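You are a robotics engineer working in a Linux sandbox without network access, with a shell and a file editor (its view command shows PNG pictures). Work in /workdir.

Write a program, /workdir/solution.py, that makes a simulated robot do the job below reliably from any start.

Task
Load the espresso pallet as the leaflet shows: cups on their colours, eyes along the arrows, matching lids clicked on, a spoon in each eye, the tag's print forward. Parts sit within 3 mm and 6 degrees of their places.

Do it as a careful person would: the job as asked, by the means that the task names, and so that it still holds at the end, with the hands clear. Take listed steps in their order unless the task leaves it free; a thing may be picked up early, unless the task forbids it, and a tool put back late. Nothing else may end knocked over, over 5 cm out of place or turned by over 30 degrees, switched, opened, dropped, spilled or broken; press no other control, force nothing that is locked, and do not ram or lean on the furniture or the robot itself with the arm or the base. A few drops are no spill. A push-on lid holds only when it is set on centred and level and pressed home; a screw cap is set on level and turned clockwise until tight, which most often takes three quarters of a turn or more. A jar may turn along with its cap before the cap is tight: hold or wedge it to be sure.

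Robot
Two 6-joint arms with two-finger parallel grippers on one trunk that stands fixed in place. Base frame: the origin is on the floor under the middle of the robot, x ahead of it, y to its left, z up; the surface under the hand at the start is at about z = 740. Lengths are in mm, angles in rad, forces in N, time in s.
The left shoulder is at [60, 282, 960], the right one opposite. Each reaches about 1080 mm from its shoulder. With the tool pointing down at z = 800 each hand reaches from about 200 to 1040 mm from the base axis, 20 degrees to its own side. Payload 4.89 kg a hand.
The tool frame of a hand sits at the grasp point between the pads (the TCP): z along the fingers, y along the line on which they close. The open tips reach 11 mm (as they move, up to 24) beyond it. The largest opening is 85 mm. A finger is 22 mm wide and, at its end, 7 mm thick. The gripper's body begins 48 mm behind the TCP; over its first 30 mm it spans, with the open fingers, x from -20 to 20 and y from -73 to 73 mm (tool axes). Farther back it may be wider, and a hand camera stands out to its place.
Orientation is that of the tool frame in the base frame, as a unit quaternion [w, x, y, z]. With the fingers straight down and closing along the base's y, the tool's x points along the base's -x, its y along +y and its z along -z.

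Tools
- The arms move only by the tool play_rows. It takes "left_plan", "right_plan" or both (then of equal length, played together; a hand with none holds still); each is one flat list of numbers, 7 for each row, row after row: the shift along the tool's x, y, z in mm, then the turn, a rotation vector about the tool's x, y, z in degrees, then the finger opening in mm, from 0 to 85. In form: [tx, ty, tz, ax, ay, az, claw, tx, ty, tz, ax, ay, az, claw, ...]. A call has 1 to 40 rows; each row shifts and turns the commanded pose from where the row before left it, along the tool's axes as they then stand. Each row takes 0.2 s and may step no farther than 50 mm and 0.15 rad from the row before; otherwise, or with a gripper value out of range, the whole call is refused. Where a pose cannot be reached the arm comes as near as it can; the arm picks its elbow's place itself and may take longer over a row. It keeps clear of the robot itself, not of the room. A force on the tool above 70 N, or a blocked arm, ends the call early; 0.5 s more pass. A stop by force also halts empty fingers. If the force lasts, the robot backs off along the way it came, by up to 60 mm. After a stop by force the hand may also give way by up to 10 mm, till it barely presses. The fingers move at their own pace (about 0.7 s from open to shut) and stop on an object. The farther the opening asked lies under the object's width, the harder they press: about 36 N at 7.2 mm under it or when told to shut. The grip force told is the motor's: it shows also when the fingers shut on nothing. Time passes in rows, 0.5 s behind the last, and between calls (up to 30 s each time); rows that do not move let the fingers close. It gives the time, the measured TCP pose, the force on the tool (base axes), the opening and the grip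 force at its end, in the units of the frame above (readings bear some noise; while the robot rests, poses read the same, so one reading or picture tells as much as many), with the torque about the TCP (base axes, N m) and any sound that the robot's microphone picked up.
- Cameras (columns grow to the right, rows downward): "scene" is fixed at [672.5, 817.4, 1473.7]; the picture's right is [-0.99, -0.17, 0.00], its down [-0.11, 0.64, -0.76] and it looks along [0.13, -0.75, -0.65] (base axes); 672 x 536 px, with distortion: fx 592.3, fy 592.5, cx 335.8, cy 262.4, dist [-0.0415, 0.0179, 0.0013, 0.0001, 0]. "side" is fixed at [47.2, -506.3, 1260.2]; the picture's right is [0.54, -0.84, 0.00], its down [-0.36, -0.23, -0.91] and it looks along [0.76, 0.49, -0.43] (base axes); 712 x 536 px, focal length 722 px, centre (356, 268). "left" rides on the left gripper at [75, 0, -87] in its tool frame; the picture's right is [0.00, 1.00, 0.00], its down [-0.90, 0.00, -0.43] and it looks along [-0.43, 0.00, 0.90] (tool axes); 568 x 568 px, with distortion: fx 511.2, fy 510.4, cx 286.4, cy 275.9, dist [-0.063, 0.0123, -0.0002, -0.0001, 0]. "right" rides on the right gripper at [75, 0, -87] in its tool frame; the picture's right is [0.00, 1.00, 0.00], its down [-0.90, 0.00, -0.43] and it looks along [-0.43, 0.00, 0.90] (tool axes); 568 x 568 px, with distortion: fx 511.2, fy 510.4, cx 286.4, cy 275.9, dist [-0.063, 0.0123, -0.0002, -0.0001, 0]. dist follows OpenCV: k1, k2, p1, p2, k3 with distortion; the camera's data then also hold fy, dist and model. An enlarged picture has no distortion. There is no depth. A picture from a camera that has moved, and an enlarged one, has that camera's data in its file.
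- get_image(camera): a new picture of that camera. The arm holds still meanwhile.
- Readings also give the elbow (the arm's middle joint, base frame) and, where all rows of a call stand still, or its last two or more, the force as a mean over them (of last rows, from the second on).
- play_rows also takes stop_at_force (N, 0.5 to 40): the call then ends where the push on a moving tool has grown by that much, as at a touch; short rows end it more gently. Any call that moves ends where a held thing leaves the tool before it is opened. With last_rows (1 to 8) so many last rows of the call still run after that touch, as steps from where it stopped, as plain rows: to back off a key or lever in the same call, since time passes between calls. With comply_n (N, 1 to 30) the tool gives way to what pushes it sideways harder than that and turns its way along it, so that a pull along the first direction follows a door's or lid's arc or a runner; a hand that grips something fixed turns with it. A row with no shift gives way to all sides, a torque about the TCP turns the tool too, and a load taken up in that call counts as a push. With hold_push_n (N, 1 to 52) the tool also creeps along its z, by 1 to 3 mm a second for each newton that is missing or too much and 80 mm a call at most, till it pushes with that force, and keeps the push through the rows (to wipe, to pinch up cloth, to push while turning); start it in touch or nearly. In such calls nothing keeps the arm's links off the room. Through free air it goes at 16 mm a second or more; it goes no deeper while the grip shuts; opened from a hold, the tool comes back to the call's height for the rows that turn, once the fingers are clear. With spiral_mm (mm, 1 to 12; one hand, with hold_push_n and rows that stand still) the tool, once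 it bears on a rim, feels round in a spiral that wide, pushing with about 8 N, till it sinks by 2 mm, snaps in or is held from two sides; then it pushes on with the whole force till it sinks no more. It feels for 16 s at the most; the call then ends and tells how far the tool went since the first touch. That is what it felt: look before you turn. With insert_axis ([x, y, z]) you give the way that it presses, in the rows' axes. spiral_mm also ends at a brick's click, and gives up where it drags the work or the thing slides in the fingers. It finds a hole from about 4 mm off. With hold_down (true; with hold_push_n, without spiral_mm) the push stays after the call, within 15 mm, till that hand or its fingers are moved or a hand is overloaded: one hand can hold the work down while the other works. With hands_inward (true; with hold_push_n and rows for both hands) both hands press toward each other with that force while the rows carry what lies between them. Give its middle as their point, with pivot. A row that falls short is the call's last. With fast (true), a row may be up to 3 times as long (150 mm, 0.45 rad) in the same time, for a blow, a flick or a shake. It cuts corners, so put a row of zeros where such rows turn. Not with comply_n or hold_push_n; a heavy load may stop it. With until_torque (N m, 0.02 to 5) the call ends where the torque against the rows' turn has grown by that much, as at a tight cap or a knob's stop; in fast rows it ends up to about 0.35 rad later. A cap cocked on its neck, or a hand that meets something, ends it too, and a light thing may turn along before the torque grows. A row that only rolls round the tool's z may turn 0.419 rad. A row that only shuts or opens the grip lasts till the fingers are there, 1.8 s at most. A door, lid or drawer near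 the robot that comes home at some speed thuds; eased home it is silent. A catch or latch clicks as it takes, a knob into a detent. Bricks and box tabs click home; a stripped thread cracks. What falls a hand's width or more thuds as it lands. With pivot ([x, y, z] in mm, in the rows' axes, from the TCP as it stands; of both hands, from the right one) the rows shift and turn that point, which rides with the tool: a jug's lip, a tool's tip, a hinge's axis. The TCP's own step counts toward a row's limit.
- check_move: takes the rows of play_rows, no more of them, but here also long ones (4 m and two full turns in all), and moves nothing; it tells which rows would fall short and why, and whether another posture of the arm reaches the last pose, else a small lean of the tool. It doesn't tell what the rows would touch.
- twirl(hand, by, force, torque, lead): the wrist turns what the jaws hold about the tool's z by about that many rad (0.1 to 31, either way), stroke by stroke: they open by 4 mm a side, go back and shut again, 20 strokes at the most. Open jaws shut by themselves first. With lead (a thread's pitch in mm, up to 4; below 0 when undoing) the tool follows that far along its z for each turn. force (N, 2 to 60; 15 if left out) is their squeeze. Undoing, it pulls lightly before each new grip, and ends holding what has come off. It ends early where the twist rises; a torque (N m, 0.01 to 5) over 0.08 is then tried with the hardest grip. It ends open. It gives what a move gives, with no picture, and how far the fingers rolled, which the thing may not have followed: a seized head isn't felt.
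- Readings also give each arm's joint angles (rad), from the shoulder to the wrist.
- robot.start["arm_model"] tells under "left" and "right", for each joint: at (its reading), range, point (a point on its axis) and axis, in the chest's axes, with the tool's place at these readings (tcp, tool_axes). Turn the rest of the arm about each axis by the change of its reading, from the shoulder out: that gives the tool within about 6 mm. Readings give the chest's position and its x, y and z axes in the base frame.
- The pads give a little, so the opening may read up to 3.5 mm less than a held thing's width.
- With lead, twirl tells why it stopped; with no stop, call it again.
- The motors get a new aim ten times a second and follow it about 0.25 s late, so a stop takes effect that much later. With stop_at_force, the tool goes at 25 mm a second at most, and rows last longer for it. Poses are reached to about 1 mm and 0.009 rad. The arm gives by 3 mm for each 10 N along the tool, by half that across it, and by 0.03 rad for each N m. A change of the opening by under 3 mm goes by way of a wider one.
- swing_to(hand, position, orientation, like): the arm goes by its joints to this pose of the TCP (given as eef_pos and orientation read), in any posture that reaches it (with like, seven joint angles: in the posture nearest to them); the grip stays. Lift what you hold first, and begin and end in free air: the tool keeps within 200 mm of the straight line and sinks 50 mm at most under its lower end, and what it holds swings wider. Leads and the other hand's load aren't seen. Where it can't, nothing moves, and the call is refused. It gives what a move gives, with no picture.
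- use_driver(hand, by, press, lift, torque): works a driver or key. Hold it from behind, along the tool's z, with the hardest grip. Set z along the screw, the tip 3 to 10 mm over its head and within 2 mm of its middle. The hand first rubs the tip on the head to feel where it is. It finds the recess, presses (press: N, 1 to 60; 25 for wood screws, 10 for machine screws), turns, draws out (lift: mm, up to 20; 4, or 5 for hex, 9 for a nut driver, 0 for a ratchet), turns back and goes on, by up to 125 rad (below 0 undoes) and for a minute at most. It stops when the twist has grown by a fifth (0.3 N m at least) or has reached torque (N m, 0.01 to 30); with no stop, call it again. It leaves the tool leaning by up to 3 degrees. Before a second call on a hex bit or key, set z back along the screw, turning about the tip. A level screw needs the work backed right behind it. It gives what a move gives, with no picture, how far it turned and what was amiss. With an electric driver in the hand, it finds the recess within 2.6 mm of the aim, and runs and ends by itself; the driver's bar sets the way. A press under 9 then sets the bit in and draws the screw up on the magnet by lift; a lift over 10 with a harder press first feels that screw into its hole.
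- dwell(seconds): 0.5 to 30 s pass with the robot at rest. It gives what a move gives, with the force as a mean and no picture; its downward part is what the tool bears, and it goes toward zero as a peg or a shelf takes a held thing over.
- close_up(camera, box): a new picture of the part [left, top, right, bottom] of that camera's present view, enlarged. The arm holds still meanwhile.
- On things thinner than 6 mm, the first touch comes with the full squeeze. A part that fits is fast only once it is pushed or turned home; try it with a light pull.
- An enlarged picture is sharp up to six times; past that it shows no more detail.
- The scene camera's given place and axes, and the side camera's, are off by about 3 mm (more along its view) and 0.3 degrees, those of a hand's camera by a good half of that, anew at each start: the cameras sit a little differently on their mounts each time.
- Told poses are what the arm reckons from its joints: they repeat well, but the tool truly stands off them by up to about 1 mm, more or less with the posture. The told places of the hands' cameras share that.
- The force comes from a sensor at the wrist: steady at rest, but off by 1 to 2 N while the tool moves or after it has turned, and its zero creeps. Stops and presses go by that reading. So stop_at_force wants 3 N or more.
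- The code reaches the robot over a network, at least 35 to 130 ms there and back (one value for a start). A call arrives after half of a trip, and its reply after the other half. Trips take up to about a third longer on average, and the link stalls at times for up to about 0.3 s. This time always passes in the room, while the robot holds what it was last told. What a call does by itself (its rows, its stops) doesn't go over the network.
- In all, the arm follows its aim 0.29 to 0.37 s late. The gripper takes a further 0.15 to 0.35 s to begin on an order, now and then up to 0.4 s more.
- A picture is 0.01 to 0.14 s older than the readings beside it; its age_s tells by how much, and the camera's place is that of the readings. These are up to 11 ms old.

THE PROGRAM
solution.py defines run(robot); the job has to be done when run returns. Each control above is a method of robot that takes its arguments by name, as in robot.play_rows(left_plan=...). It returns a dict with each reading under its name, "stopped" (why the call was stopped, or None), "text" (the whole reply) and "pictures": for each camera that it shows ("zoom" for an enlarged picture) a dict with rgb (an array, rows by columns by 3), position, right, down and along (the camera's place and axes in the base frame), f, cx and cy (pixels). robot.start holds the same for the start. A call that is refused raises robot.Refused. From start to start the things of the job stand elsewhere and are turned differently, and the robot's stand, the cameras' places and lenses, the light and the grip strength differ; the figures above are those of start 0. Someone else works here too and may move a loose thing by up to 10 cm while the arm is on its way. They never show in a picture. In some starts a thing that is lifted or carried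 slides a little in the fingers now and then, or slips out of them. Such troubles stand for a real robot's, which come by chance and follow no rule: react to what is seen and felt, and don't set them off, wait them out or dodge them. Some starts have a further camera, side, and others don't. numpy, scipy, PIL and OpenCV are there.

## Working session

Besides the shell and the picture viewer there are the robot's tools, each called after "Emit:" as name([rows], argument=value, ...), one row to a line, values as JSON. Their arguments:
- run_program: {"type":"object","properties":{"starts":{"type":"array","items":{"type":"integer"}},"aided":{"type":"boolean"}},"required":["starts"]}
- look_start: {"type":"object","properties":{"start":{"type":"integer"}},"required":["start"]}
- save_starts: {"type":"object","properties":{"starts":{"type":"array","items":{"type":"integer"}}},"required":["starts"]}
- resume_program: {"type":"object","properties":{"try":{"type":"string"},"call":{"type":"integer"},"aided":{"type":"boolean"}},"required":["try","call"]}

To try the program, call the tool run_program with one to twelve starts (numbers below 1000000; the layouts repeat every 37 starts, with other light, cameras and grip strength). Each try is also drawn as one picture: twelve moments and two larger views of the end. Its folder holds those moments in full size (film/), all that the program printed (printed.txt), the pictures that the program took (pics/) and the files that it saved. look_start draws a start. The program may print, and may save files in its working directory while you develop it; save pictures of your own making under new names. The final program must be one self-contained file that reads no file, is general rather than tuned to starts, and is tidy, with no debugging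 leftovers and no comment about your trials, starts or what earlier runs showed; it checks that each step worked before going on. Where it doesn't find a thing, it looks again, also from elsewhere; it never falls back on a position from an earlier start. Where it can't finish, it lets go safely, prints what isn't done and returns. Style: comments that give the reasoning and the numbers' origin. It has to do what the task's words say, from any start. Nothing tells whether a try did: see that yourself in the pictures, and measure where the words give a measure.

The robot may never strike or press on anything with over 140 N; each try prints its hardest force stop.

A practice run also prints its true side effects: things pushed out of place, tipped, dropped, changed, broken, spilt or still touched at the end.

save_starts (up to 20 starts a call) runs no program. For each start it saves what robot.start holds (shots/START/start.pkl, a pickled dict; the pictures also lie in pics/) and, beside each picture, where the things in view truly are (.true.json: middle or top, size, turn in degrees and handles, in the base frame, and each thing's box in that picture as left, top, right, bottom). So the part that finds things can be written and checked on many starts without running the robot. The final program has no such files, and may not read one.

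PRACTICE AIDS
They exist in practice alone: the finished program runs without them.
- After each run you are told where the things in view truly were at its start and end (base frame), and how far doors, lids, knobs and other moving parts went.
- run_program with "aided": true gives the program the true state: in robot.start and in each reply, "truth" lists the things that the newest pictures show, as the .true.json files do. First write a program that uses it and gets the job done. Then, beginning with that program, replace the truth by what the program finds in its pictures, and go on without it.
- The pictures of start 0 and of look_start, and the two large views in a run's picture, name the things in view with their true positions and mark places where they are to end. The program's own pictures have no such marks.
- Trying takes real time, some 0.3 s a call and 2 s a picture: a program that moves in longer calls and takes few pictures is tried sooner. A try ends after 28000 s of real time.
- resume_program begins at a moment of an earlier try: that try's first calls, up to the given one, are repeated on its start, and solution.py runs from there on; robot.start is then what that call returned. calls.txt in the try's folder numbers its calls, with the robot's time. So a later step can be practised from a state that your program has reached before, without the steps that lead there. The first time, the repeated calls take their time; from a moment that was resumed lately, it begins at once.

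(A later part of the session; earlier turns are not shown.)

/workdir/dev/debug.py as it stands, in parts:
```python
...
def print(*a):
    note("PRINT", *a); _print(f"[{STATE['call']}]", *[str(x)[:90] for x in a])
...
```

Emit:
run_program(starts=[22,1,2], aided=true)

```text
start 22: the program ran to its end; ended at 364 s after 192 calls; force stops 0; side effects: none; picture: runs/009_start22/film.png
truly, at the start (base frame, mm): espresso cup middle [769.0, 211.0, 779.0], turned 157.0 degrees; tasting spoon middle [715.0, -115.0, 787.0], turned -90.0 degrees; espresso cup middle [870.0, 277.0, 779.0], turned -69.0 degrees; tasting spoon middle [715.0, -165.0, 787.0], turned -90.0 degrees; espresso cup middle [775.0, 339.0, 779.0], turned 26.0 degrees; tasting spoon middle [715.0, -215.0, 787.0], turned -90.0 degrees; espresso cup middle [878.0, 185.0, 779.0], turned -94.0 degrees; tasting spoon middle [715.0, -265.0, 787.0], turned -90.0 degrees; batch tag middle [700.0, 235.0, 766.0], turned -90.0 degrees; espresso lid middle [936.0, -301.0, 753.0], turned -132.0 degrees; espresso lid middle [833.0, -284.0, 755.0], turned 150.0 degrees; espresso lid middle [653.0, -25.0, 754.0], turned 27.0 degrees; espresso lid middle [694.0, -343.0, 752.0], turned 47.0 degrees; espresso pallet middle [815.0, 15.0, 765.0], turned -90.0 degrees; cup set board middle [800.0, 15.0, 768.0], turned -90.0 degrees
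truly, at the end (base frame, mm): espresso cup middle [871.0, 69.0, 799.0], turned 88.0 degrees; tasting spoon middle [872.0, 98.0, 809.0], turned 90.0 degrees; espresso cup middle [872.0, -38.0, 799.0], turned -90.0 degrees; tasting spoon middle [770.0, -98.0, 750.0], turned -155.0 degrees; espresso cup middle [780.0, 69.0, 799.0], turned 90.0 degrees; tasting spoon middle [715.0, -215.0, 787.0], turned -90.0 degrees; espresso cup middle [781.0, -38.0, 799.0], turned -88.0 degrees; tasting spoon middle [715.0, -265.0, 787.0], turned -90.0 degrees; batch tag middle [700.0, 235.0, 766.0], turned -90.0 degrees; espresso lid middle [871.0, 60.0, 829.0], turned -74.0 degrees; espresso lid middle [872.0, -29.0, 829.0], turned 180.0 degrees; espresso lid middle [780.0, 60.0, 829.0], turned 12.0 degrees; espresso lid middle [780.0, -30.0, 829.0], turned 109.0 degrees
[41] orange cup: it lies otherwise than it seemed
[189] orange spoon: stopped in row 10 (right hand): the held thing left the tool; the commanded 
[190] orange spoon: it isn't to be seen
[190] orange spoon: it isn't to be seen
[190] orange spoon: it isn't to be seen
[190] orange spoon: it isn't to be seen
[190] orange spoon: it isn't to be seen
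[190] orange spoon: it isn't to be seen
[190] Not done: the orange spoon isn't in its place
calls 192 t 364.1 cpu 33

start 1: the program crashed; ended at 387 s after 215 calls; force stops 0; side effects: cs spoon is still touched; picture: runs/009_start1/film.png
truly, at the start (base frame, mm): espresso cup middle [679.0, 255.0, 771.0], turned -32.0 degrees; tasting spoon middle [765.0, -115.0, 787.0], turned -90.0 degrees; espresso cup middle [985.0, 281.0, 779.0], turned 62.0 degrees; tasting spoon middle [765.0, -165.0, 787.0], turned -90.0 degrees; espresso cup middle [808.0, 270.0, 779.0], turned 37.0 degrees; tasting spoon middle [765.0, -215.0, 787.0], turned -90.0 degrees; espresso cup middle [679.0, 59.0, 771.0], turned -156.0 degrees; tasting spoon middle [765.0, -265.0, 787.0], turned -90.0 degrees; batch tag middle [750.0, 235.0, 766.0], turned -90.0 degrees; espresso lid middle [864.0, -369.0, 747.0], turned 151.0 degrees; espresso lid middle [848.0, -199.0, 755.0], turned 16.0 degrees; espresso lid middle [657.0, -137.0, 747.0], turned 109.0 degrees; espresso lid middle [684.0, -257.0, 751.0], turned 122.0 degrees
truly, at the end (base frame, mm): espresso cup middle [921.0, 68.0, 799.0], turned 91.0 degrees; tasting spoon middle [427.0, -451.0, 981.0], turned -90.0 degrees; espresso cup middle [922.0, -38.0, 799.0], turned -90.0 degrees; tasting spoon middle [765.0, -165.0, 787.0], turned -90.0 degrees; espresso cup middle [830.0, 69.0, 799.0], turned 90.0 degrees; tasting spoon middle [765.0, -215.0, 787.0], turned -90.0 degrees; espresso cup middle [831.0, -37.0, 799.0], turned -90.0 degrees; tasting spoon middle [765.0, -265.0, 787.0], turned -90.0 degrees; batch tag middle [750.0, 235.0, 766.0], turned -90.0 degrees; espresso lid middle [921.0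, 60.0, 829.0], turned -163.0 degrees; espresso lid middle [922.0, -30.0, 829.0], turned -14.0 degrees; espresso lid middle [830.0, 61.0, 829.0], turned 125.0 degrees; espresso lid middle [831.0, -29.0, 829.0], turned 137.0 degrees
[181] blue spoon: it doesn't go into its slot
[196] blue spoon: it doesn't go into its slot
[211] blue spoon: it doesn't go into its slot
[212] blue spoon: it can't be set down as it is held
[212] blue spoon: it can't be set down as it is held
[212] blue spoon: it can't be set down as it is held
[212] blue spoon: it can't be set down as it is held
[212] Not done: the blue spoon isn't in its place
calls 215 t 387.1 cpu 30
Traceback (most recent call last):
  File "solution.py", line 1732, in run
    _run(Spy(robot))
    ~~~~^^^^^^^^^^^^
  File "solution.py", line 1658, in run
    job.travel(arm, arm.rest)
    ~~~~~~~~~~^^^^^^^^^^^^^^^
  File "solution.py", line 1338, in travel
    raise Setback("the hand fell short of its pose")
<run_path>.Setback: the hand fell short of its pose

start 2: the program ran to its end; ended at 340 s after 166 calls; force stops 0; side effects: none; picture: runs/009_start2/film.png
truly, at the start (base frame, mm): espresso cup middle [833.0, 240.0, 779.0], turned -52.0 degrees; tasting spoon middle [715.0, -65.0, 787.0], turned -90.0 degrees; espresso cup middle [821.0, 353.0, 779.0], turned 102.0 degrees; tasting spoon middle [715.0, -115.0, 787.0], turned -90.0 degrees; espresso cup middle [665.0, 384.0, 779.0], turned 60.0 degrees; tasting spoon middle [715.0, -165.0, 787.0], turned -90.0 degrees; espresso cup middle [1011.0, 360.0, 771.0], turned -32.0 degrees; tasting spoon middle [715.0, -215.0, 787.0], turned -90.0 degrees; batch tag middle [700.0, 285.0, 766.0], turned -90.0 degrees; espresso lid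 middle [875.0, -287.0, 752.0], turned 136.0 degrees; espresso lid middle [777.0, -275.0, 754.0], turned -88.0 degrees; espresso lid middle [890.0, -100.0, 755.0], turned -90.0 degrees; espresso lid middle [645.0, 75.0, 752.0], turned 8.0 degrees; espresso pallet middle [815.0, 65.0, 765.0], turned -90.0 degrees; cup set board middle [800.0, 65.0, 768.0], turned -90.0 degrees
truly, at the end (base frame, mm): espresso cup middle [872.0, 119.0, 799.0], turned 90.0 degrees; tasting spoon middle [715.0, -66.0, 787.0], turned -90.0 degrees; espresso cup middle [872.0, 11.0, 799.0], turned -90.0 degrees; tasting spoon middle [715.0, -115.0, 787.0], turned -90.0 degrees; espresso cup middle [782.0, 119.0, 799.0], turned 90.0 degrees; tasting spoon middle [715.0, -165.0, 787.0], turned -90.0 degrees; espresso cup middle [781.0, 12.0, 799.0], turned -88.0 degrees; tasting spoon middle [715.0, -215.0, 787.0], turned -90.0 degrees; batch tag middle [700.0, 285.0, 766.0], turned -90.0 degrees; espresso lid middle [872.0, 110.0, 829.0], turned -104.0 degrees; espresso lid middle [872.0, 19.0, 829.0], turned 18.0 degrees; espresso lid middle [782.0, 110.0, 829.0], turned -90.0 degrees; espresso lid middle [780.0, 21.0, 829.0], turned -5.0 degrees
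[162] blue spoon: stopped in row 1 (left hand): the held thing left the tool; the commanded pose
[163] blue spoon: it isn't to be seen
[163] blue spoon: it isn't to be seen
[163] blue spoon: it isn't to be seen
[163] blue spoon: it isn't to be seen
[163] blue spoon: it isn't to be seen
[163] blue spoon: it isn't to be seen
[163] Not done: the blue spoon isn't in its place
calls 166 t 340.2 cpu 24
```

```bash
cd /workdir && cat > lg.sh <<'EOF'
#!/bin/bash
# lg.sh run from to
awk -F'[][ ]+' -v a=$2 -v b=$3 '$2>=a && $2<=b' runs/$1/log.txt | sed -E 's/stopped in row ([0-9]+) \([a-z]+ hand\): /STOP\1 /; s/the force on the tool changed.*/touch/; s/\{.stop_at_force.: ([0-9.]+)\}/f\1/; s/ +/ /g; s/\[ /[/g; s/claw /c/; s/ play//' | cut -c1-150
EOF
chmod +x lg.sh; ./lg.sh 009_start22 163 190; echo; ./lg.sh 009_start1 160 182; echo; ./lg.sh 009_start2 155 163
```

```text
[163 296.3] track yellow lid True [780.8 -29. 822. ] h61.1 T0.1 share 0.94 | err [0.8 1. -0. ] yaw -47.9 trueT 0 misfit [1.9 0.1]
[163 296.3] INSPECT yellow lid [0.1 0.1] ok
[163 296.3] PLAN blue spoon left final [869. 98.9 791. ] h-179.9 T0.0 lean 5/5 cost 0.0
[164 302.1] r 24 c70.0 -> [430.3 -450.5 1029.6] Tq [-17. 18. -1.] w 70.3 F [1.1 1.3 0.2] 
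[165 311.6] l 40 c20.0 -> [713.7 -114.2 879.4] Tq [30. 29. -8.] w 19.6 F [2. -1. -1.7] 
[166 312.8] l 2 c20.0 -> [713.9 -114. 879.6] Tq [20. 26. -8.] w 19.6 F [1.9 -0.4 -1.5] 
[167 312.8] track blue spoon True [714.3 -115.1 752. ] h-0.2 T0.2 share 0.92 | err [-0.6 -0.2 -0. ] yaw -0.2 trueT 0 misfit 
[168 313.8] l 1 c20.0 -> [713.9 -115.1 865.1] Tq [25. 24. -9.] w 19.6 F [1.8 -0.7 -1.4] 
[169 316.7] l 11 c20.0 f6 -> [714.6 -115. 825.4] Tq [3. 4. 0.] w 19.6 F [0.2 -0.2 -0.6] 
[169 316.7] lowered: off [-0.2 0.4 -0.4] lag before [-0.9 0.3 -0.7]
[170 318.0] l 1 c0.0 -> [714.6 -115. 825.4] Tq [-1. 2. 0.] w 4.9 F [0.1 0.1 -0.1] 
[171 319.4] l 3 c0.0 -> [715.1 -114.9 879.2] Tq [5. 2. 1.] w 4.9 F [0.1 -0.4 -0.7] 
[172 325.8] l 28 c0.0 -> [868.3 98.8 908. ] Tq [-39. -24. 6.] w 4.9 F [-2. 1.5 0.3] 
[173 325.8] hold blue spoon moved [0.3 0. 0.1] [0.1 1.3 -0. ] share 0.98 | err [-0.7 0.3 -1.2] yaw 0.1 trueT 0
[173 325.8] goal blue spoon shift [1. -0.8 -1.2] turn 0.5 | err [-0.8 1. -1.2] yaw 0.5 trueT 0
[174 327.2] l 2 c0.0 -> [869.2 98.7 895.8] Tq [-25. -27. 7.] w 4.9 F [-2.3 0.6 0.4] 
[175 327.2] hold blue spoon moved [0.1 0.1 0. ] [0.1 0.2 0. ] share 0.93 | err [-0.9 -0.3 -1.3] yaw -0.5 trueT 2
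[175 327.2] goal blue spoon shift [1.3 -0.9 -1.2] turn 0.7 | err [-0.3 0.8 -1.2] yaw 0.7 trueT 0
[176 330.1] l 10 c0.0 f3 -> [868.8 97.5 884.4] Tq [-5. 9. 0.] w 4.9 F [0.6 0.4 0.2] 
[176 330.1] lowered: off [-0.5 -0.3 -1.3] lag before [0.2 0.7 -1. ]
[177 332.0] l 6 c0.0 f5 -> [869.9 97.8 862.3] Tq [7. -11. 2.] w 4.9 F [-0.8 -0.6 -0.2] 
[177 332.0] lowered: off [0.6 0. -1.4] lag before [-0.3 0.4 -1.3]
[178 333.4] l 1 c12.0 -> [869.9 97.8 862.3] Tq [9. -19. 3.] w 11.9 F [-1.3 -0.8 -0.4] 
[179 334.9] l 4 c12.0 -> [869.4 97.7 916.4] Tq [8. -3. 0.] w 11.9 F [-0.2 -0.6 -0.7] 
[180 336.6] l 1 c70.0 -> [869.4 97.7 916.4] Tq [13. -9. 0.] w 70.3 F [-0.5 -1. -0.9] 
[181 336.6] track blue spoon True [871.9 98.1 772.8] h-179.0 T1.6 share 0.92 | err [-1. 0.4 -1.3] yaw 1.0 trueT 0 misfit [2.4 1.8]
[181 336.6] INSPECT blue spoon [0.8 3. ] ok
[181 336.6] PLAN orange spoon right final [869.6 -67.6 791. ] h0.6 T0.0 lean 5/5 cost 0.0
[182 342.2] l 23 c70.0 -> [430.5 450.2 1028.4] Tq [8. 0. -1.] w 70.3 F [0. -0.6 -0.2] 
[183 347.3] r 18 c20.0 -> [714.4 -164.8 879.6] Tq [-12. 9. -3.] w 20.3 F [0.7 1. 0.2] 
[184 347.3] track orange spoon True [714.8 -164.4 752. ] h0.2 T0.7 share 0.95 | err [-0.2 0.1 -0. ] yaw 0.2 trueT 0 misfit 
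[185 348.3] r 1 c20.0 -> [714.9 -166. 865.4] Tq [-19. 6. -5.] w 20.3 F [0.4 1.3 0.5] 
[186 351.2] r 11 c20.0 f6 -> [714.5 -165. 825.7] Tq [-1. 0. 1.] w 20.3 F [0. 0.2 -0.1] 
[186 351.2] lowered: off [0.1 0.4 -0.1] lag before [0.5 -0.6 -0.4]
[187 352.5] r 1 c0.0 -> [714.5 -165.1 825.8] Tq [-2. 1. 1.] w 4.9 F [0.6 0.1 -0.2] 
[188 353.8] r 3 c0.0 -> [713.9 -165.7 879. ] Tq [6. -2. 0.] w 4.9 F [0. -0.3 -0.6] 
[189 356.4] r 12 c0.0 -> [840.8 -93.5 930.8] Tq [7. -2. 2.] w 0.0 F [-0.4 -0.4 0. ] STOP10 the held thing left the tool; the commanded pose is now the
[189 356.4] PRINT orange spoon: STOP10 the held thing left the tool; the commanded pose is now the measured one
[190 357.7] r 1 c20.0 -> [841.3 -94.4 929.8] Tq [3. 4. 0.] w 19.9 F [0.3 -0.2 -0.2] 
[190 357.7] found blue cup [869. 60.7 768. ] h90.1 T0.0
[190 357.7] found orange cup [869.2 -29.4 768. ] h-89.4 T0.0
[190 357.7] found red cup [778.8 61.3 768. ] h89.7 T0.0
[190 357.7] found yellow cup [778.9 -29.4 768. ] h-88.9 T0.0
[190 357.7] found blue lid [869.1 60.8 821.9] h59.7 T0.1
[190 357.7] found orange lid [869.2 -29.4 822. ] h31.0 T0.0
[190 357.7] found red lid [778.8 61.3 822. ] h-15.7 T0.2
[190 357.7] found yellow lid [778.9 -29.4 821.9] h59.9 T0.1
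[190 357.7] PRINT orange spoon: it isn't to be seen
[190 357.7] found blue cup [869. 60.7 768. ] h90.1 T0.0
[190 357.7] found orange cup [869.2 -29.4 768. ] h-89.4 T0.0
[190 357.7] found red cup [778.8 61.3 768. ] h89.7 T0.0
[190 357.7] found yellow cup [778.9 -29.4 768. ] h-88.9 T0.0
[190 357.7] found blue lid [869.1 60.8 821.9] h59.7 T0.1
[190 357.7] found orange lid [869.2 -29.4 822. ] h31.0 T0.0
[190 357.7] found red lid [778.8 61.3 822. ] h-15.7 T0.2
[190 357.7] found yellow lid [778.9 -29.4 821.9] h59.9 T0.1
[190 357.7] PRINT orange spoon: it isn't to be seen
[190 357.7] found blue cup [869. 60.7 768. ] h90.1 T0.0
[190 357.7] found orange cup [869.2 -29.4 768. ] h-89.4 T0.0
[190 357.7] found red cup [778.8 61.3 768. ] h89.7 T0.0
[190 357.7] found yellow cup [778.9 -29.4 768. ] h-88.9 T0.0
[190 357.7] found blue lid [869.1 60.8 821.9] h59.7 T0.1
[190 357.7] found orange lid [869.2 -29.4 822. ] h31.0 T0.0
[190 357.7] found red lid [778.8 61.3 822. ] h-15.7 T0.2
[190 357.7] found yellow lid [778.9 -29.4 821.9] h59.9 T0.1
[190 357.7] PRINT orange spoon: it isn't to be seen
[190 357.7] found blue cup [869. 60.7 768. ] h90.1 T0.0
[190 357.7] found orange cup [869.2 -29.4 768. ] h-89.4 T0.0
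[190 357.7] found red cup [778.8 61.3 768. ] h89.7 T0.0
[190 357.7] found yellow cup [778.9 -29.4 768. ] h-88.9 T0.0
[190 357.7] found blue lid [869.1 60.8 821.9] h59.7 T0.1
[190 357.7] found orange lid [869.2 -29.4 822. ] h31.0 T0.0
[190 357.7] found red lid [778.8 61.3 822. ] h-15.7 T0.2
[190 357.7] found yellow lid [778.9 -29.4 821.9] h59.9 T0.1
[190 357.7] PRINT orange spoon: it isn't to be seen
[190 357.7] found blue cup [869. 60.7 768. ] h90.1 T0.0
[190 357.7] found orange cup [869.2 -29.4 768. ] h-89.4 T0.0
[190 357.7] found red cup [778.8 61.3 768. ] h89.7 T0.0
[190 357.7] found yellow cup [778.9 -29.4 768. ] h-88.9 T0.0
[190 357.7] found blue lid [869.1 60.8 821.9] h59.7 T0.1
[190 357.7] found orange lid [869.2 -29.4 822. ] h31.0 T0.0
[190 357.7] found red lid [778.8 61.3 822. ] h-15.7 T0.2
[190 357.7] found yellow lid [778.9 -29.4 821.9] h59.9 T0.1
[190 357.7] PRINT orange spoon: it isn't to be seen
[190 357.7] found blue cup [869. 60.7 768. ] h90.1 T0.0
[190 357.7] found orange cup [869.2 -29.4 768. ] h-89.4 T0.0
[190 357.7] found red cup [778.8 61.3 768. ] h89.7 T0.0
[190 357.7] found yellow cup [778.9 -29.4 768. ] h-88.9 T0.0
[190 357.7] found blue lid [869.1 60.8 821.9] h59.7 T0.1
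[190 357.7] found orange lid [869.2 -29.4 822. ] h31.0 T0.0
[190 357.7] found red lid [778.8 61.3 822. ] h-15.7 T0.2
[190 357.7] found yellow lid [778.9 -29.4 821.9] h59.9 T0.1
[190 357.7] PRINT orange spoon: it isn't to be seen
[190 357.7] PRINT Not done: the orange spoon isn't in its place

[160 314.4] r 1 c70.0 -> [830.4 -27.9 897.9] Tq [-4. -3. -3.] w 70.1 F [-0.1 0.2 -0.4] 
[161 314.4] track yellow lid True [831.4 -28.9 821.8] h14.7 T0.4 share 0.98 | err [0.3 0.1 -0.2] yaw -122.3 trueT 0 misfit [0.5 0.4]
[161 314.4] INSPECT yellow lid [0.2 0.4] ok
[161 314.4] PLAN blue spoon right stop [765.9 -114.5 752. ] h179.9 T0.0 lean 0/0 cost 0.0
[162 318.3] r 9 c20.0 -> [764.3 -112.6 880.5] Tq [6. -4. -2.] w 20.1 F [-0.3 -0.4 -0.1] 
[163 318.3] track blue spoon True [765.6 -114.8 751.9] h1.2 T0.3 share 0.80 | err [0.5 -0. -0.1] yaw 1.2 trueT 0 misfit 
[164 319.3] r 1 c20.0 -> [763.6 -113.8 866.5] Tq [3. 2. -3.] w 20.1 F [0.1 -0.2 0.3] 
[165 322.2] r 11 c20.0 f6 -> [765.5 -114.3 826.4] Tq [2. -6. 1.] w 20.1 F [-0.3 -0.2 -0.3] 
[165 322.2] lowered: off [0. 0.9 1.5] lag before [-1.9 1.4 1.6]
[166 323.5] r 1 c0.0 -> [765.5 -114.6 826.4] Tq [0. -6. 0.] w 4.7 F [-0.1 -1.1 -0.5] 
[167 324.8] r 3 c0.0 -> [765.4 -114.4 880.3] Tq [3. -2. 1.] w 4.7 F [-0.1 -0.2 -0.3] 
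[168 331.6] r 30 c0.0 -> [764.4 -111.9 870.2] Tq [-39. 11. 11.] w 4.7 F [1.2 2.4 -1. ] 
[169 331.6] hold blue spoon moved [0.1 0.1 0. ] [-0.2 -1.2 0. ] share 0.70 | err [0.3 -0. 1. ] yaw -0.3 trueT 0
[170 332.7] r 2 c0.0 -> [763.5 -112.2 876.2] Tq [-37. 11. 13.] w 4.7 F [1.2 2.3 -1. ] 
[171 332.7] hold blue spoon moved [-0.1 0. -0.2] [-0.1 -0.1 0. ] share 0.80 | err [0. -0.1 1.4] yaw -0.3 trueT 1
[172 334.9] r 10 c0.0 f3 -> [764.8 -113.1 870.2] Tq [-1. 2. -1.] w 4.7 F [0.2 0.1 0.6] STOP7 touch
[172 334.9] lowered: off [-0.3 1.5 6.4] lag before [-1.6 2.4 1.2]
[173 336.0] r 2 c0.0 -> [764.6 -112.9 874.3] Tq [-7. 2. -2.] w 4.7 F [0.1 0.4 0.2] 
[174 336.0] hold blue spoon moved [0. 0. -0.1] [-0.1 -0.2 0. ] share 0.90 | err [-0.3 0.1 1.8] yaw -0.3 trueT 1
[175 338.6] r 10 c0.0 f3 -> [764.5 -114.4 866.1] Tq [1. 20. 0.] w 4.7 F [-2. -1.1 0.3] STOP10 touch
[175 338.6] lowered: off [-0.4 0.2 2.4] lag before [-0.5 1.7 -0.5]
[176 339.7] r 2 c0.0 -> [764.4 -113.2 874.8] Tq [1. 3. 2.] w 4.7 F [0.1 0. -0.3] 
[177 339.7] hold blue spoon moved [0.1 0.1 -0.1] [-0.4 -0.1 0. ] share 0.87 | err [-0.4 0.1 1.4] yaw -0.3 trueT 2
[178 341.9] r 10 c0.0 f3 -> [764.5 -114.5 869.1] Tq [0. 0. -1.] w 4.7 F [-0.1 -0.9 -0.3] STOP8 touch
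[178 341.9] lowered: off [-0.3 0.2 5.5] lag before [-0.5 1.4 0.1]
[179 343.0] r 2 c0.0 -> [764.6 -113.7 874.7] Tq [1. 1. -1.] w 4.7 F [0. -0.1 -0.2] 
[180 343.0] hold blue spoon moved [-0. 0. -0.1] [0.1 -0.1 -0. ] share 0.87 | err [-0.4 -0.6 2.1] yaw -0.3 trueT 2
[181 345.4] r 10 c0.0 f3 -> [764.1 -114.8 867.5] Tq [0. 4. 0.] w 4.7 F [-0.5 -0.2 0.2] STOP9 touch
[181 345.4] lowered: off [-0.7 -0.1 4. ] lag before [-0.2 1. 0.1]
[181 345.4] PRINT blue spoon: it doesn't go into its slot
[182 346.7] r 3 c0.0 -> [765.1 -114.5 907.7] Tq [0. 3. -4.] w 4.7 F [0.2 -0.1 -0.3] 

[155 312.0] track yellow lid True [780.2 19.9 821.7] h-14.3 T0.1 share 0.96 | err [0.2 -1.1 -0.3] yaw -9.3 trueT 0 misfit [0.8 0.1]
[155 312.0] INSPECT yellow lid [0. 0.1] ok
[155 312.0] PLAN blue spoon left final [871.9 147.4 791. ] h179.5 T0.0 lean 0/0 cost 0.0
[156 319.4] l 27 c20.0 -> [715.1 -67. 880.3] Tq [25. -47. 7.] w 19.6 F [-3.8 -0.9 -0.7] 
[157 319.4] track blue spoon True [715.1 -66.5 752. ] h0.2 T0.3 share 0.84 | err [0.2 -1.3 0. ] yaw 0.2 trueT 0 misfit 
[158 320.5] l 1 c20.0 -> [715.3 -66.8 866.2] Tq [24. -49. 8.] w 19.6 F [-3.9 -0.8 -0.7] 
[159 323.5] l 11 c20.0 f6 -> [715. -65.9 826.4] Tq [-8. 5. 1.] w 19.6 F [0.3 0.5 0. ] 
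[159 323.5] lowered: off [-0.2 0.2 1.4] lag before [0.1 -0.7 1.2]
[160 325.2] l 1 c0.0 -> [715. -65.9 826.4] Tq [-4. -2. 1.] w 4.8 F [-0.2 0.3 -0.2] 
[161 326.6] l 3 c0.0 -> [715.3 -66.4 880.1] Tq [9. 12. -4.] w 0.0 F [0.9 -0.6 -0.5] 
[162 327.6] l 28 c0.0 -> [716.1 -66. 879.2] Tq [-11. 13. -1.] w 0.0 F [1.2 0.9 -0.5] STOP1 the held thing left the tool; the commanded pose is now the
[162 327.6] PRINT blue spoon: STOP1 the held thing left the tool; the commanded pose is now the measured one
[163 329.1] l 1 c20.0 -> [714.9 -66.3 880.2] Tq [1. 1. -1.] w 20.0 F [0. -0.1 -0.8] 
[163 329.1] found blue cup [871.6 109.2 768. ] h89.5 T0.0
[163 329.1] found orange cup [871.5 17.8 768. ] h-90.4 T0.0
[163 329.1] found red cup [781.5 109.3 768. ] h89.7 T0.0
[163 329.1] found yellow cup [780.1 19.2 768. ] h-89.3 T0.0
[163 329.1] found blue lid [871.6 109.2 822. ] h119.0 T0.2
[163 329.1] found orange lid [871.5 17.8 822. ] h104.4 T0.1
[163 329.1] found red lid [781.5 109.3 822. ] h-0.3 T0.1
[163 329.1] found yellow lid [780.1 19.2 822. ] h-15.8 T0.1
[163 329.1] PRINT blue spoon: it isn't to be seen
[163 329.1] found blue cup [871.6 109.2 768. ] h89.5 T0.0
[163 329.1] found orange cup [871.5 17.8 768. ] h-90.4 T0.0
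[163 329.1] found red cup [781.5 109.3 768. ] h89.7 T0.0
[163 329.1] found yellow cup [780.1 19.2 768. ] h-89.3 T0.0
[163 329.1] found blue lid [871.6 109.2 822. ] h119.0 T0.2
[163 329.1] found orange lid [871.5 17.8 822. ] h104.4 T0.1
[163 329.1] found red lid [781.5 109.3 822. ] h-0.3 T0.1
[163 329.1] found yellow lid [780.1 19.2 822. ] h-15.8 T0.1
[163 329.1] PRINT blue spoon: it isn't to be seen
[163 329.1] found blue cup [871.6 109.2 768. ] h89.5 T0.0
[163 329.1] found orange cup [871.5 17.8 768. ] h-90.4 T0.0
[163 329.1] found red cup [781.5 109.3 768. ] h89.7 T0.0
[163 329.1] found yellow cup [780.1 19.2 768. ] h-89.3 T0.0
[163 329.1] found blue lid [871.6 109.2 822. ] h119.0 T0.2
[163 329.1] found orange lid [871.5 17.8 822. ] h104.4 T0.1
[163 329.1] found red lid [781.5 109.3 822. ] h-0.3 T0.1
[163 329.1] found yellow lid [780.1 19.2 822. ] h-15.8 T0.1
[163 329.1] PRINT blue spoon: it isn't to be seen
[163 329.1] found blue cup [871.6 109.2 768. ] h89.5 T0.0
[163 329.1] found orange cup [871.5 17.8 768. ] h-90.4 T0.0
[163 329.1] found red cup [781.5 109.3 768. ] h89.7 T0.0
[163 329.1] found yellow cup [780.1 19.2 768. ] h-89.3 T0.0
[163 329.1] found blue lid [871.6 109.2 822. ] h119.0 T0.2
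[163 329.1] found orange lid [871.5 17.8 822. ] h104.4 T0.1
[163 329.1] found red lid [781.5 109.3 822. ] h-0.3 T0.1
[163 329.1] found yellow lid [780.1 19.2 822. ] h-15.8 T0.1
[163 329.1] PRINT blue spoon: it isn't to be seen
[163 329.1] found blue cup [871.6 109.2 768. ] h89.5 T0.0
[163 329.1] found orange cup [871.5 17.8 768. ] h-90.4 T0.0
[163 329.1] found red cup [781.5 109.3 768. ] h89.7 T0.0
[163 329.1] found yellow cup [780.1 19.2 768. ] h-89.3 T0.0
[163 329.1] found blue lid [871.6 109.2 822. ] h119.0 T0.2
[163 329.1] found orange lid [871.5 17.8 822. ] h104.4 T0.1
[163 329.1] found red lid [781.5 109.3 822. ] h-0.3 T0.1
[163 329.1] found yellow lid [780.1 19.2 822. ] h-15.8 T0.1
[163 329.1] PRINT blue spoon: it isn't to be seen
[163 329.1] found blue cup [871.6 109.2 768. ] h89.5 T0.0
[163 329.1] found orange cup [871.5 17.8 768. ] h-90.4 T0.0
[163 329.1] found red cup [781.5 109.3 768. ] h89.7 T0.0
[163 329.1] found yellow cup [780.1 19.2 768. ] h-89.3 T0.0
[163 329.1] found blue lid [871.6 109.2 822. ] h119.0 T0.2
[163 329.1] found orange lid [871.5 17.8 822. ] h104.4 T0.1
[163 329.1] found red lid [781.5 109.3 822. ] h-0.3 T0.1
[163 329.1] found yellow lid [780.1 19.2 822. ] h-15.8 T0.1
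[163 329.1] PRINT blue spoon: it isn't to be seen
[163 329.1] PRINT Not done: the blue spoon isn't in its place
```

```bash
cd /workdir && for r in 009_start22 009_start1 009_start2; do grep -E "hold (blue|orange|red|yellow) (cup|lid)" runs/$r/log.txt | sed -E 's/ +/ /g; s/\[ /[/g' | awk -F'moved' '{print $2}' | cut -d'|' -f1 | tr '\n' ';' | sed 's/share//g'; echo; grep INSPECT runs/$r/log.txt | sed -E 's/.*INSPECT//' | tr '\n' ';'; echo; done; ls runs/009_start22/film; python - <<'EOF'
from PIL import Image
im=Image.open('/workdir/runs/009_start22/film.png'); print(im.size)
EOF
```

```text
 [-0.1 -0. 0. ] [0.2 0.6 -0.2]  0.85 ; [0.9 0.1 0.4] [0.1 0.7 -0.1]  0.84 ; [0.7 0.1 -0.7] [0.1 0.2 -0. ]  0.85 ; [0.6 0.1 -2. ] [0.6 -0.1 -0.1]  0.99 ; [-0.3 -0.1 -0.1] [0.4 0.7 0.1]  0.70 ; [0.6 0.5 -0.4] [-0.5 0.7 -0.2]  0.83 ; [-0.7 0.1 -0.6] [1.3 -0.8 0.2]  0.97 ; [0.9 0.1 -0.5] [-0.3 -0.2 -0. ]  0.99 ;
 blue cup [0.1 0.1] ok; orange cup [0.2 0.4] ok; blue lid [0.1 0.1] ok; orange lid [0. 0.] ok; red cup [0.8 0.4] ok; yellow cup [0.4 0.9] ok; red lid [0.  0.2] ok; yellow lid [0.1 0.1] ok; blue spoon [0.8 3. ] ok;
 [-0.5 0.3 0.1] [-0.4 0. -0. ]  1.00 ; [-0.5 0.1 0.6] [0.2 0.1 -0.1]  0.98 ; [0.1 0.1 -0.6] [0.3 -0.2 -0.1]  0.73 ; [1. 0.1 -0.3] [0.6 0.1 -0.2]  0.95 ; [0.4 -0.3 -0. ] [0.8 0.4 0.2]  0.69 ; [1.5 -0.1 -0.3] [0.4 0.6 0.2]  0.85 ; [0.3 0.1 1.1] [-0.1 -0.1 0. ]  0.97 ; [-1. 0.1 -0.6] [-1.8 -0.2 -0. ]  0.95 ;
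 blue cup [0.5 0.3] ok; orange cup [0.3 0.2] ok; blue lid [0.2 0.3] ok; orange lid [0.2 0.2] ok; red cup [1.  0.1] ok; yellow cup [1.2 0.1] ok; red lid [0.1 0.2] ok; yellow lid [0.2 0.4] ok;
 [1. 0.1 0. ] [-0. 0.3 0.3]  0.83 ; [-0.2 0.2 -0. ] [-0.2 0.1 -0.3]  0.83 ; [0.4 0.1 -0.7] [-0.7 0.3 0.3]  0.75 ; [0.1 0.1 -1.5] [-1.9 0.3 0.5]  0.81 ; [0.6 0.2 -0.3] [-0.1 0.6 -0.1]  0.76 ; [1.5 0. -0.3] [0.2 0.2 -0.1]  0.88 ; [-0.1 0.1 -1.5] [0.6 0.1 -0.1]  0.97 ; [0.7 0.1 0.2] [-1. -0.1 -0.1]  0.94 ;
 blue cup [1.  0.4] ok; orange cup [1.3 0.2] ok; blue lid [0.1 0.2] ok; orange lid [0.  0.1] ok; red cup [1.  0.1] ok; yellow cup [0.5 0.8] ok; red lid [0.  0.1] ok; yellow lid [0.  0.1] ok;
00_0s.png
01_20s.png
02_51s.png
03_72s.png
04_91s.png
05_111s.png
06_144s.png
07_172s.png
08_207s.png
09_243s.png
10_312s.png
11_364s.png
(1280, 1000)
```

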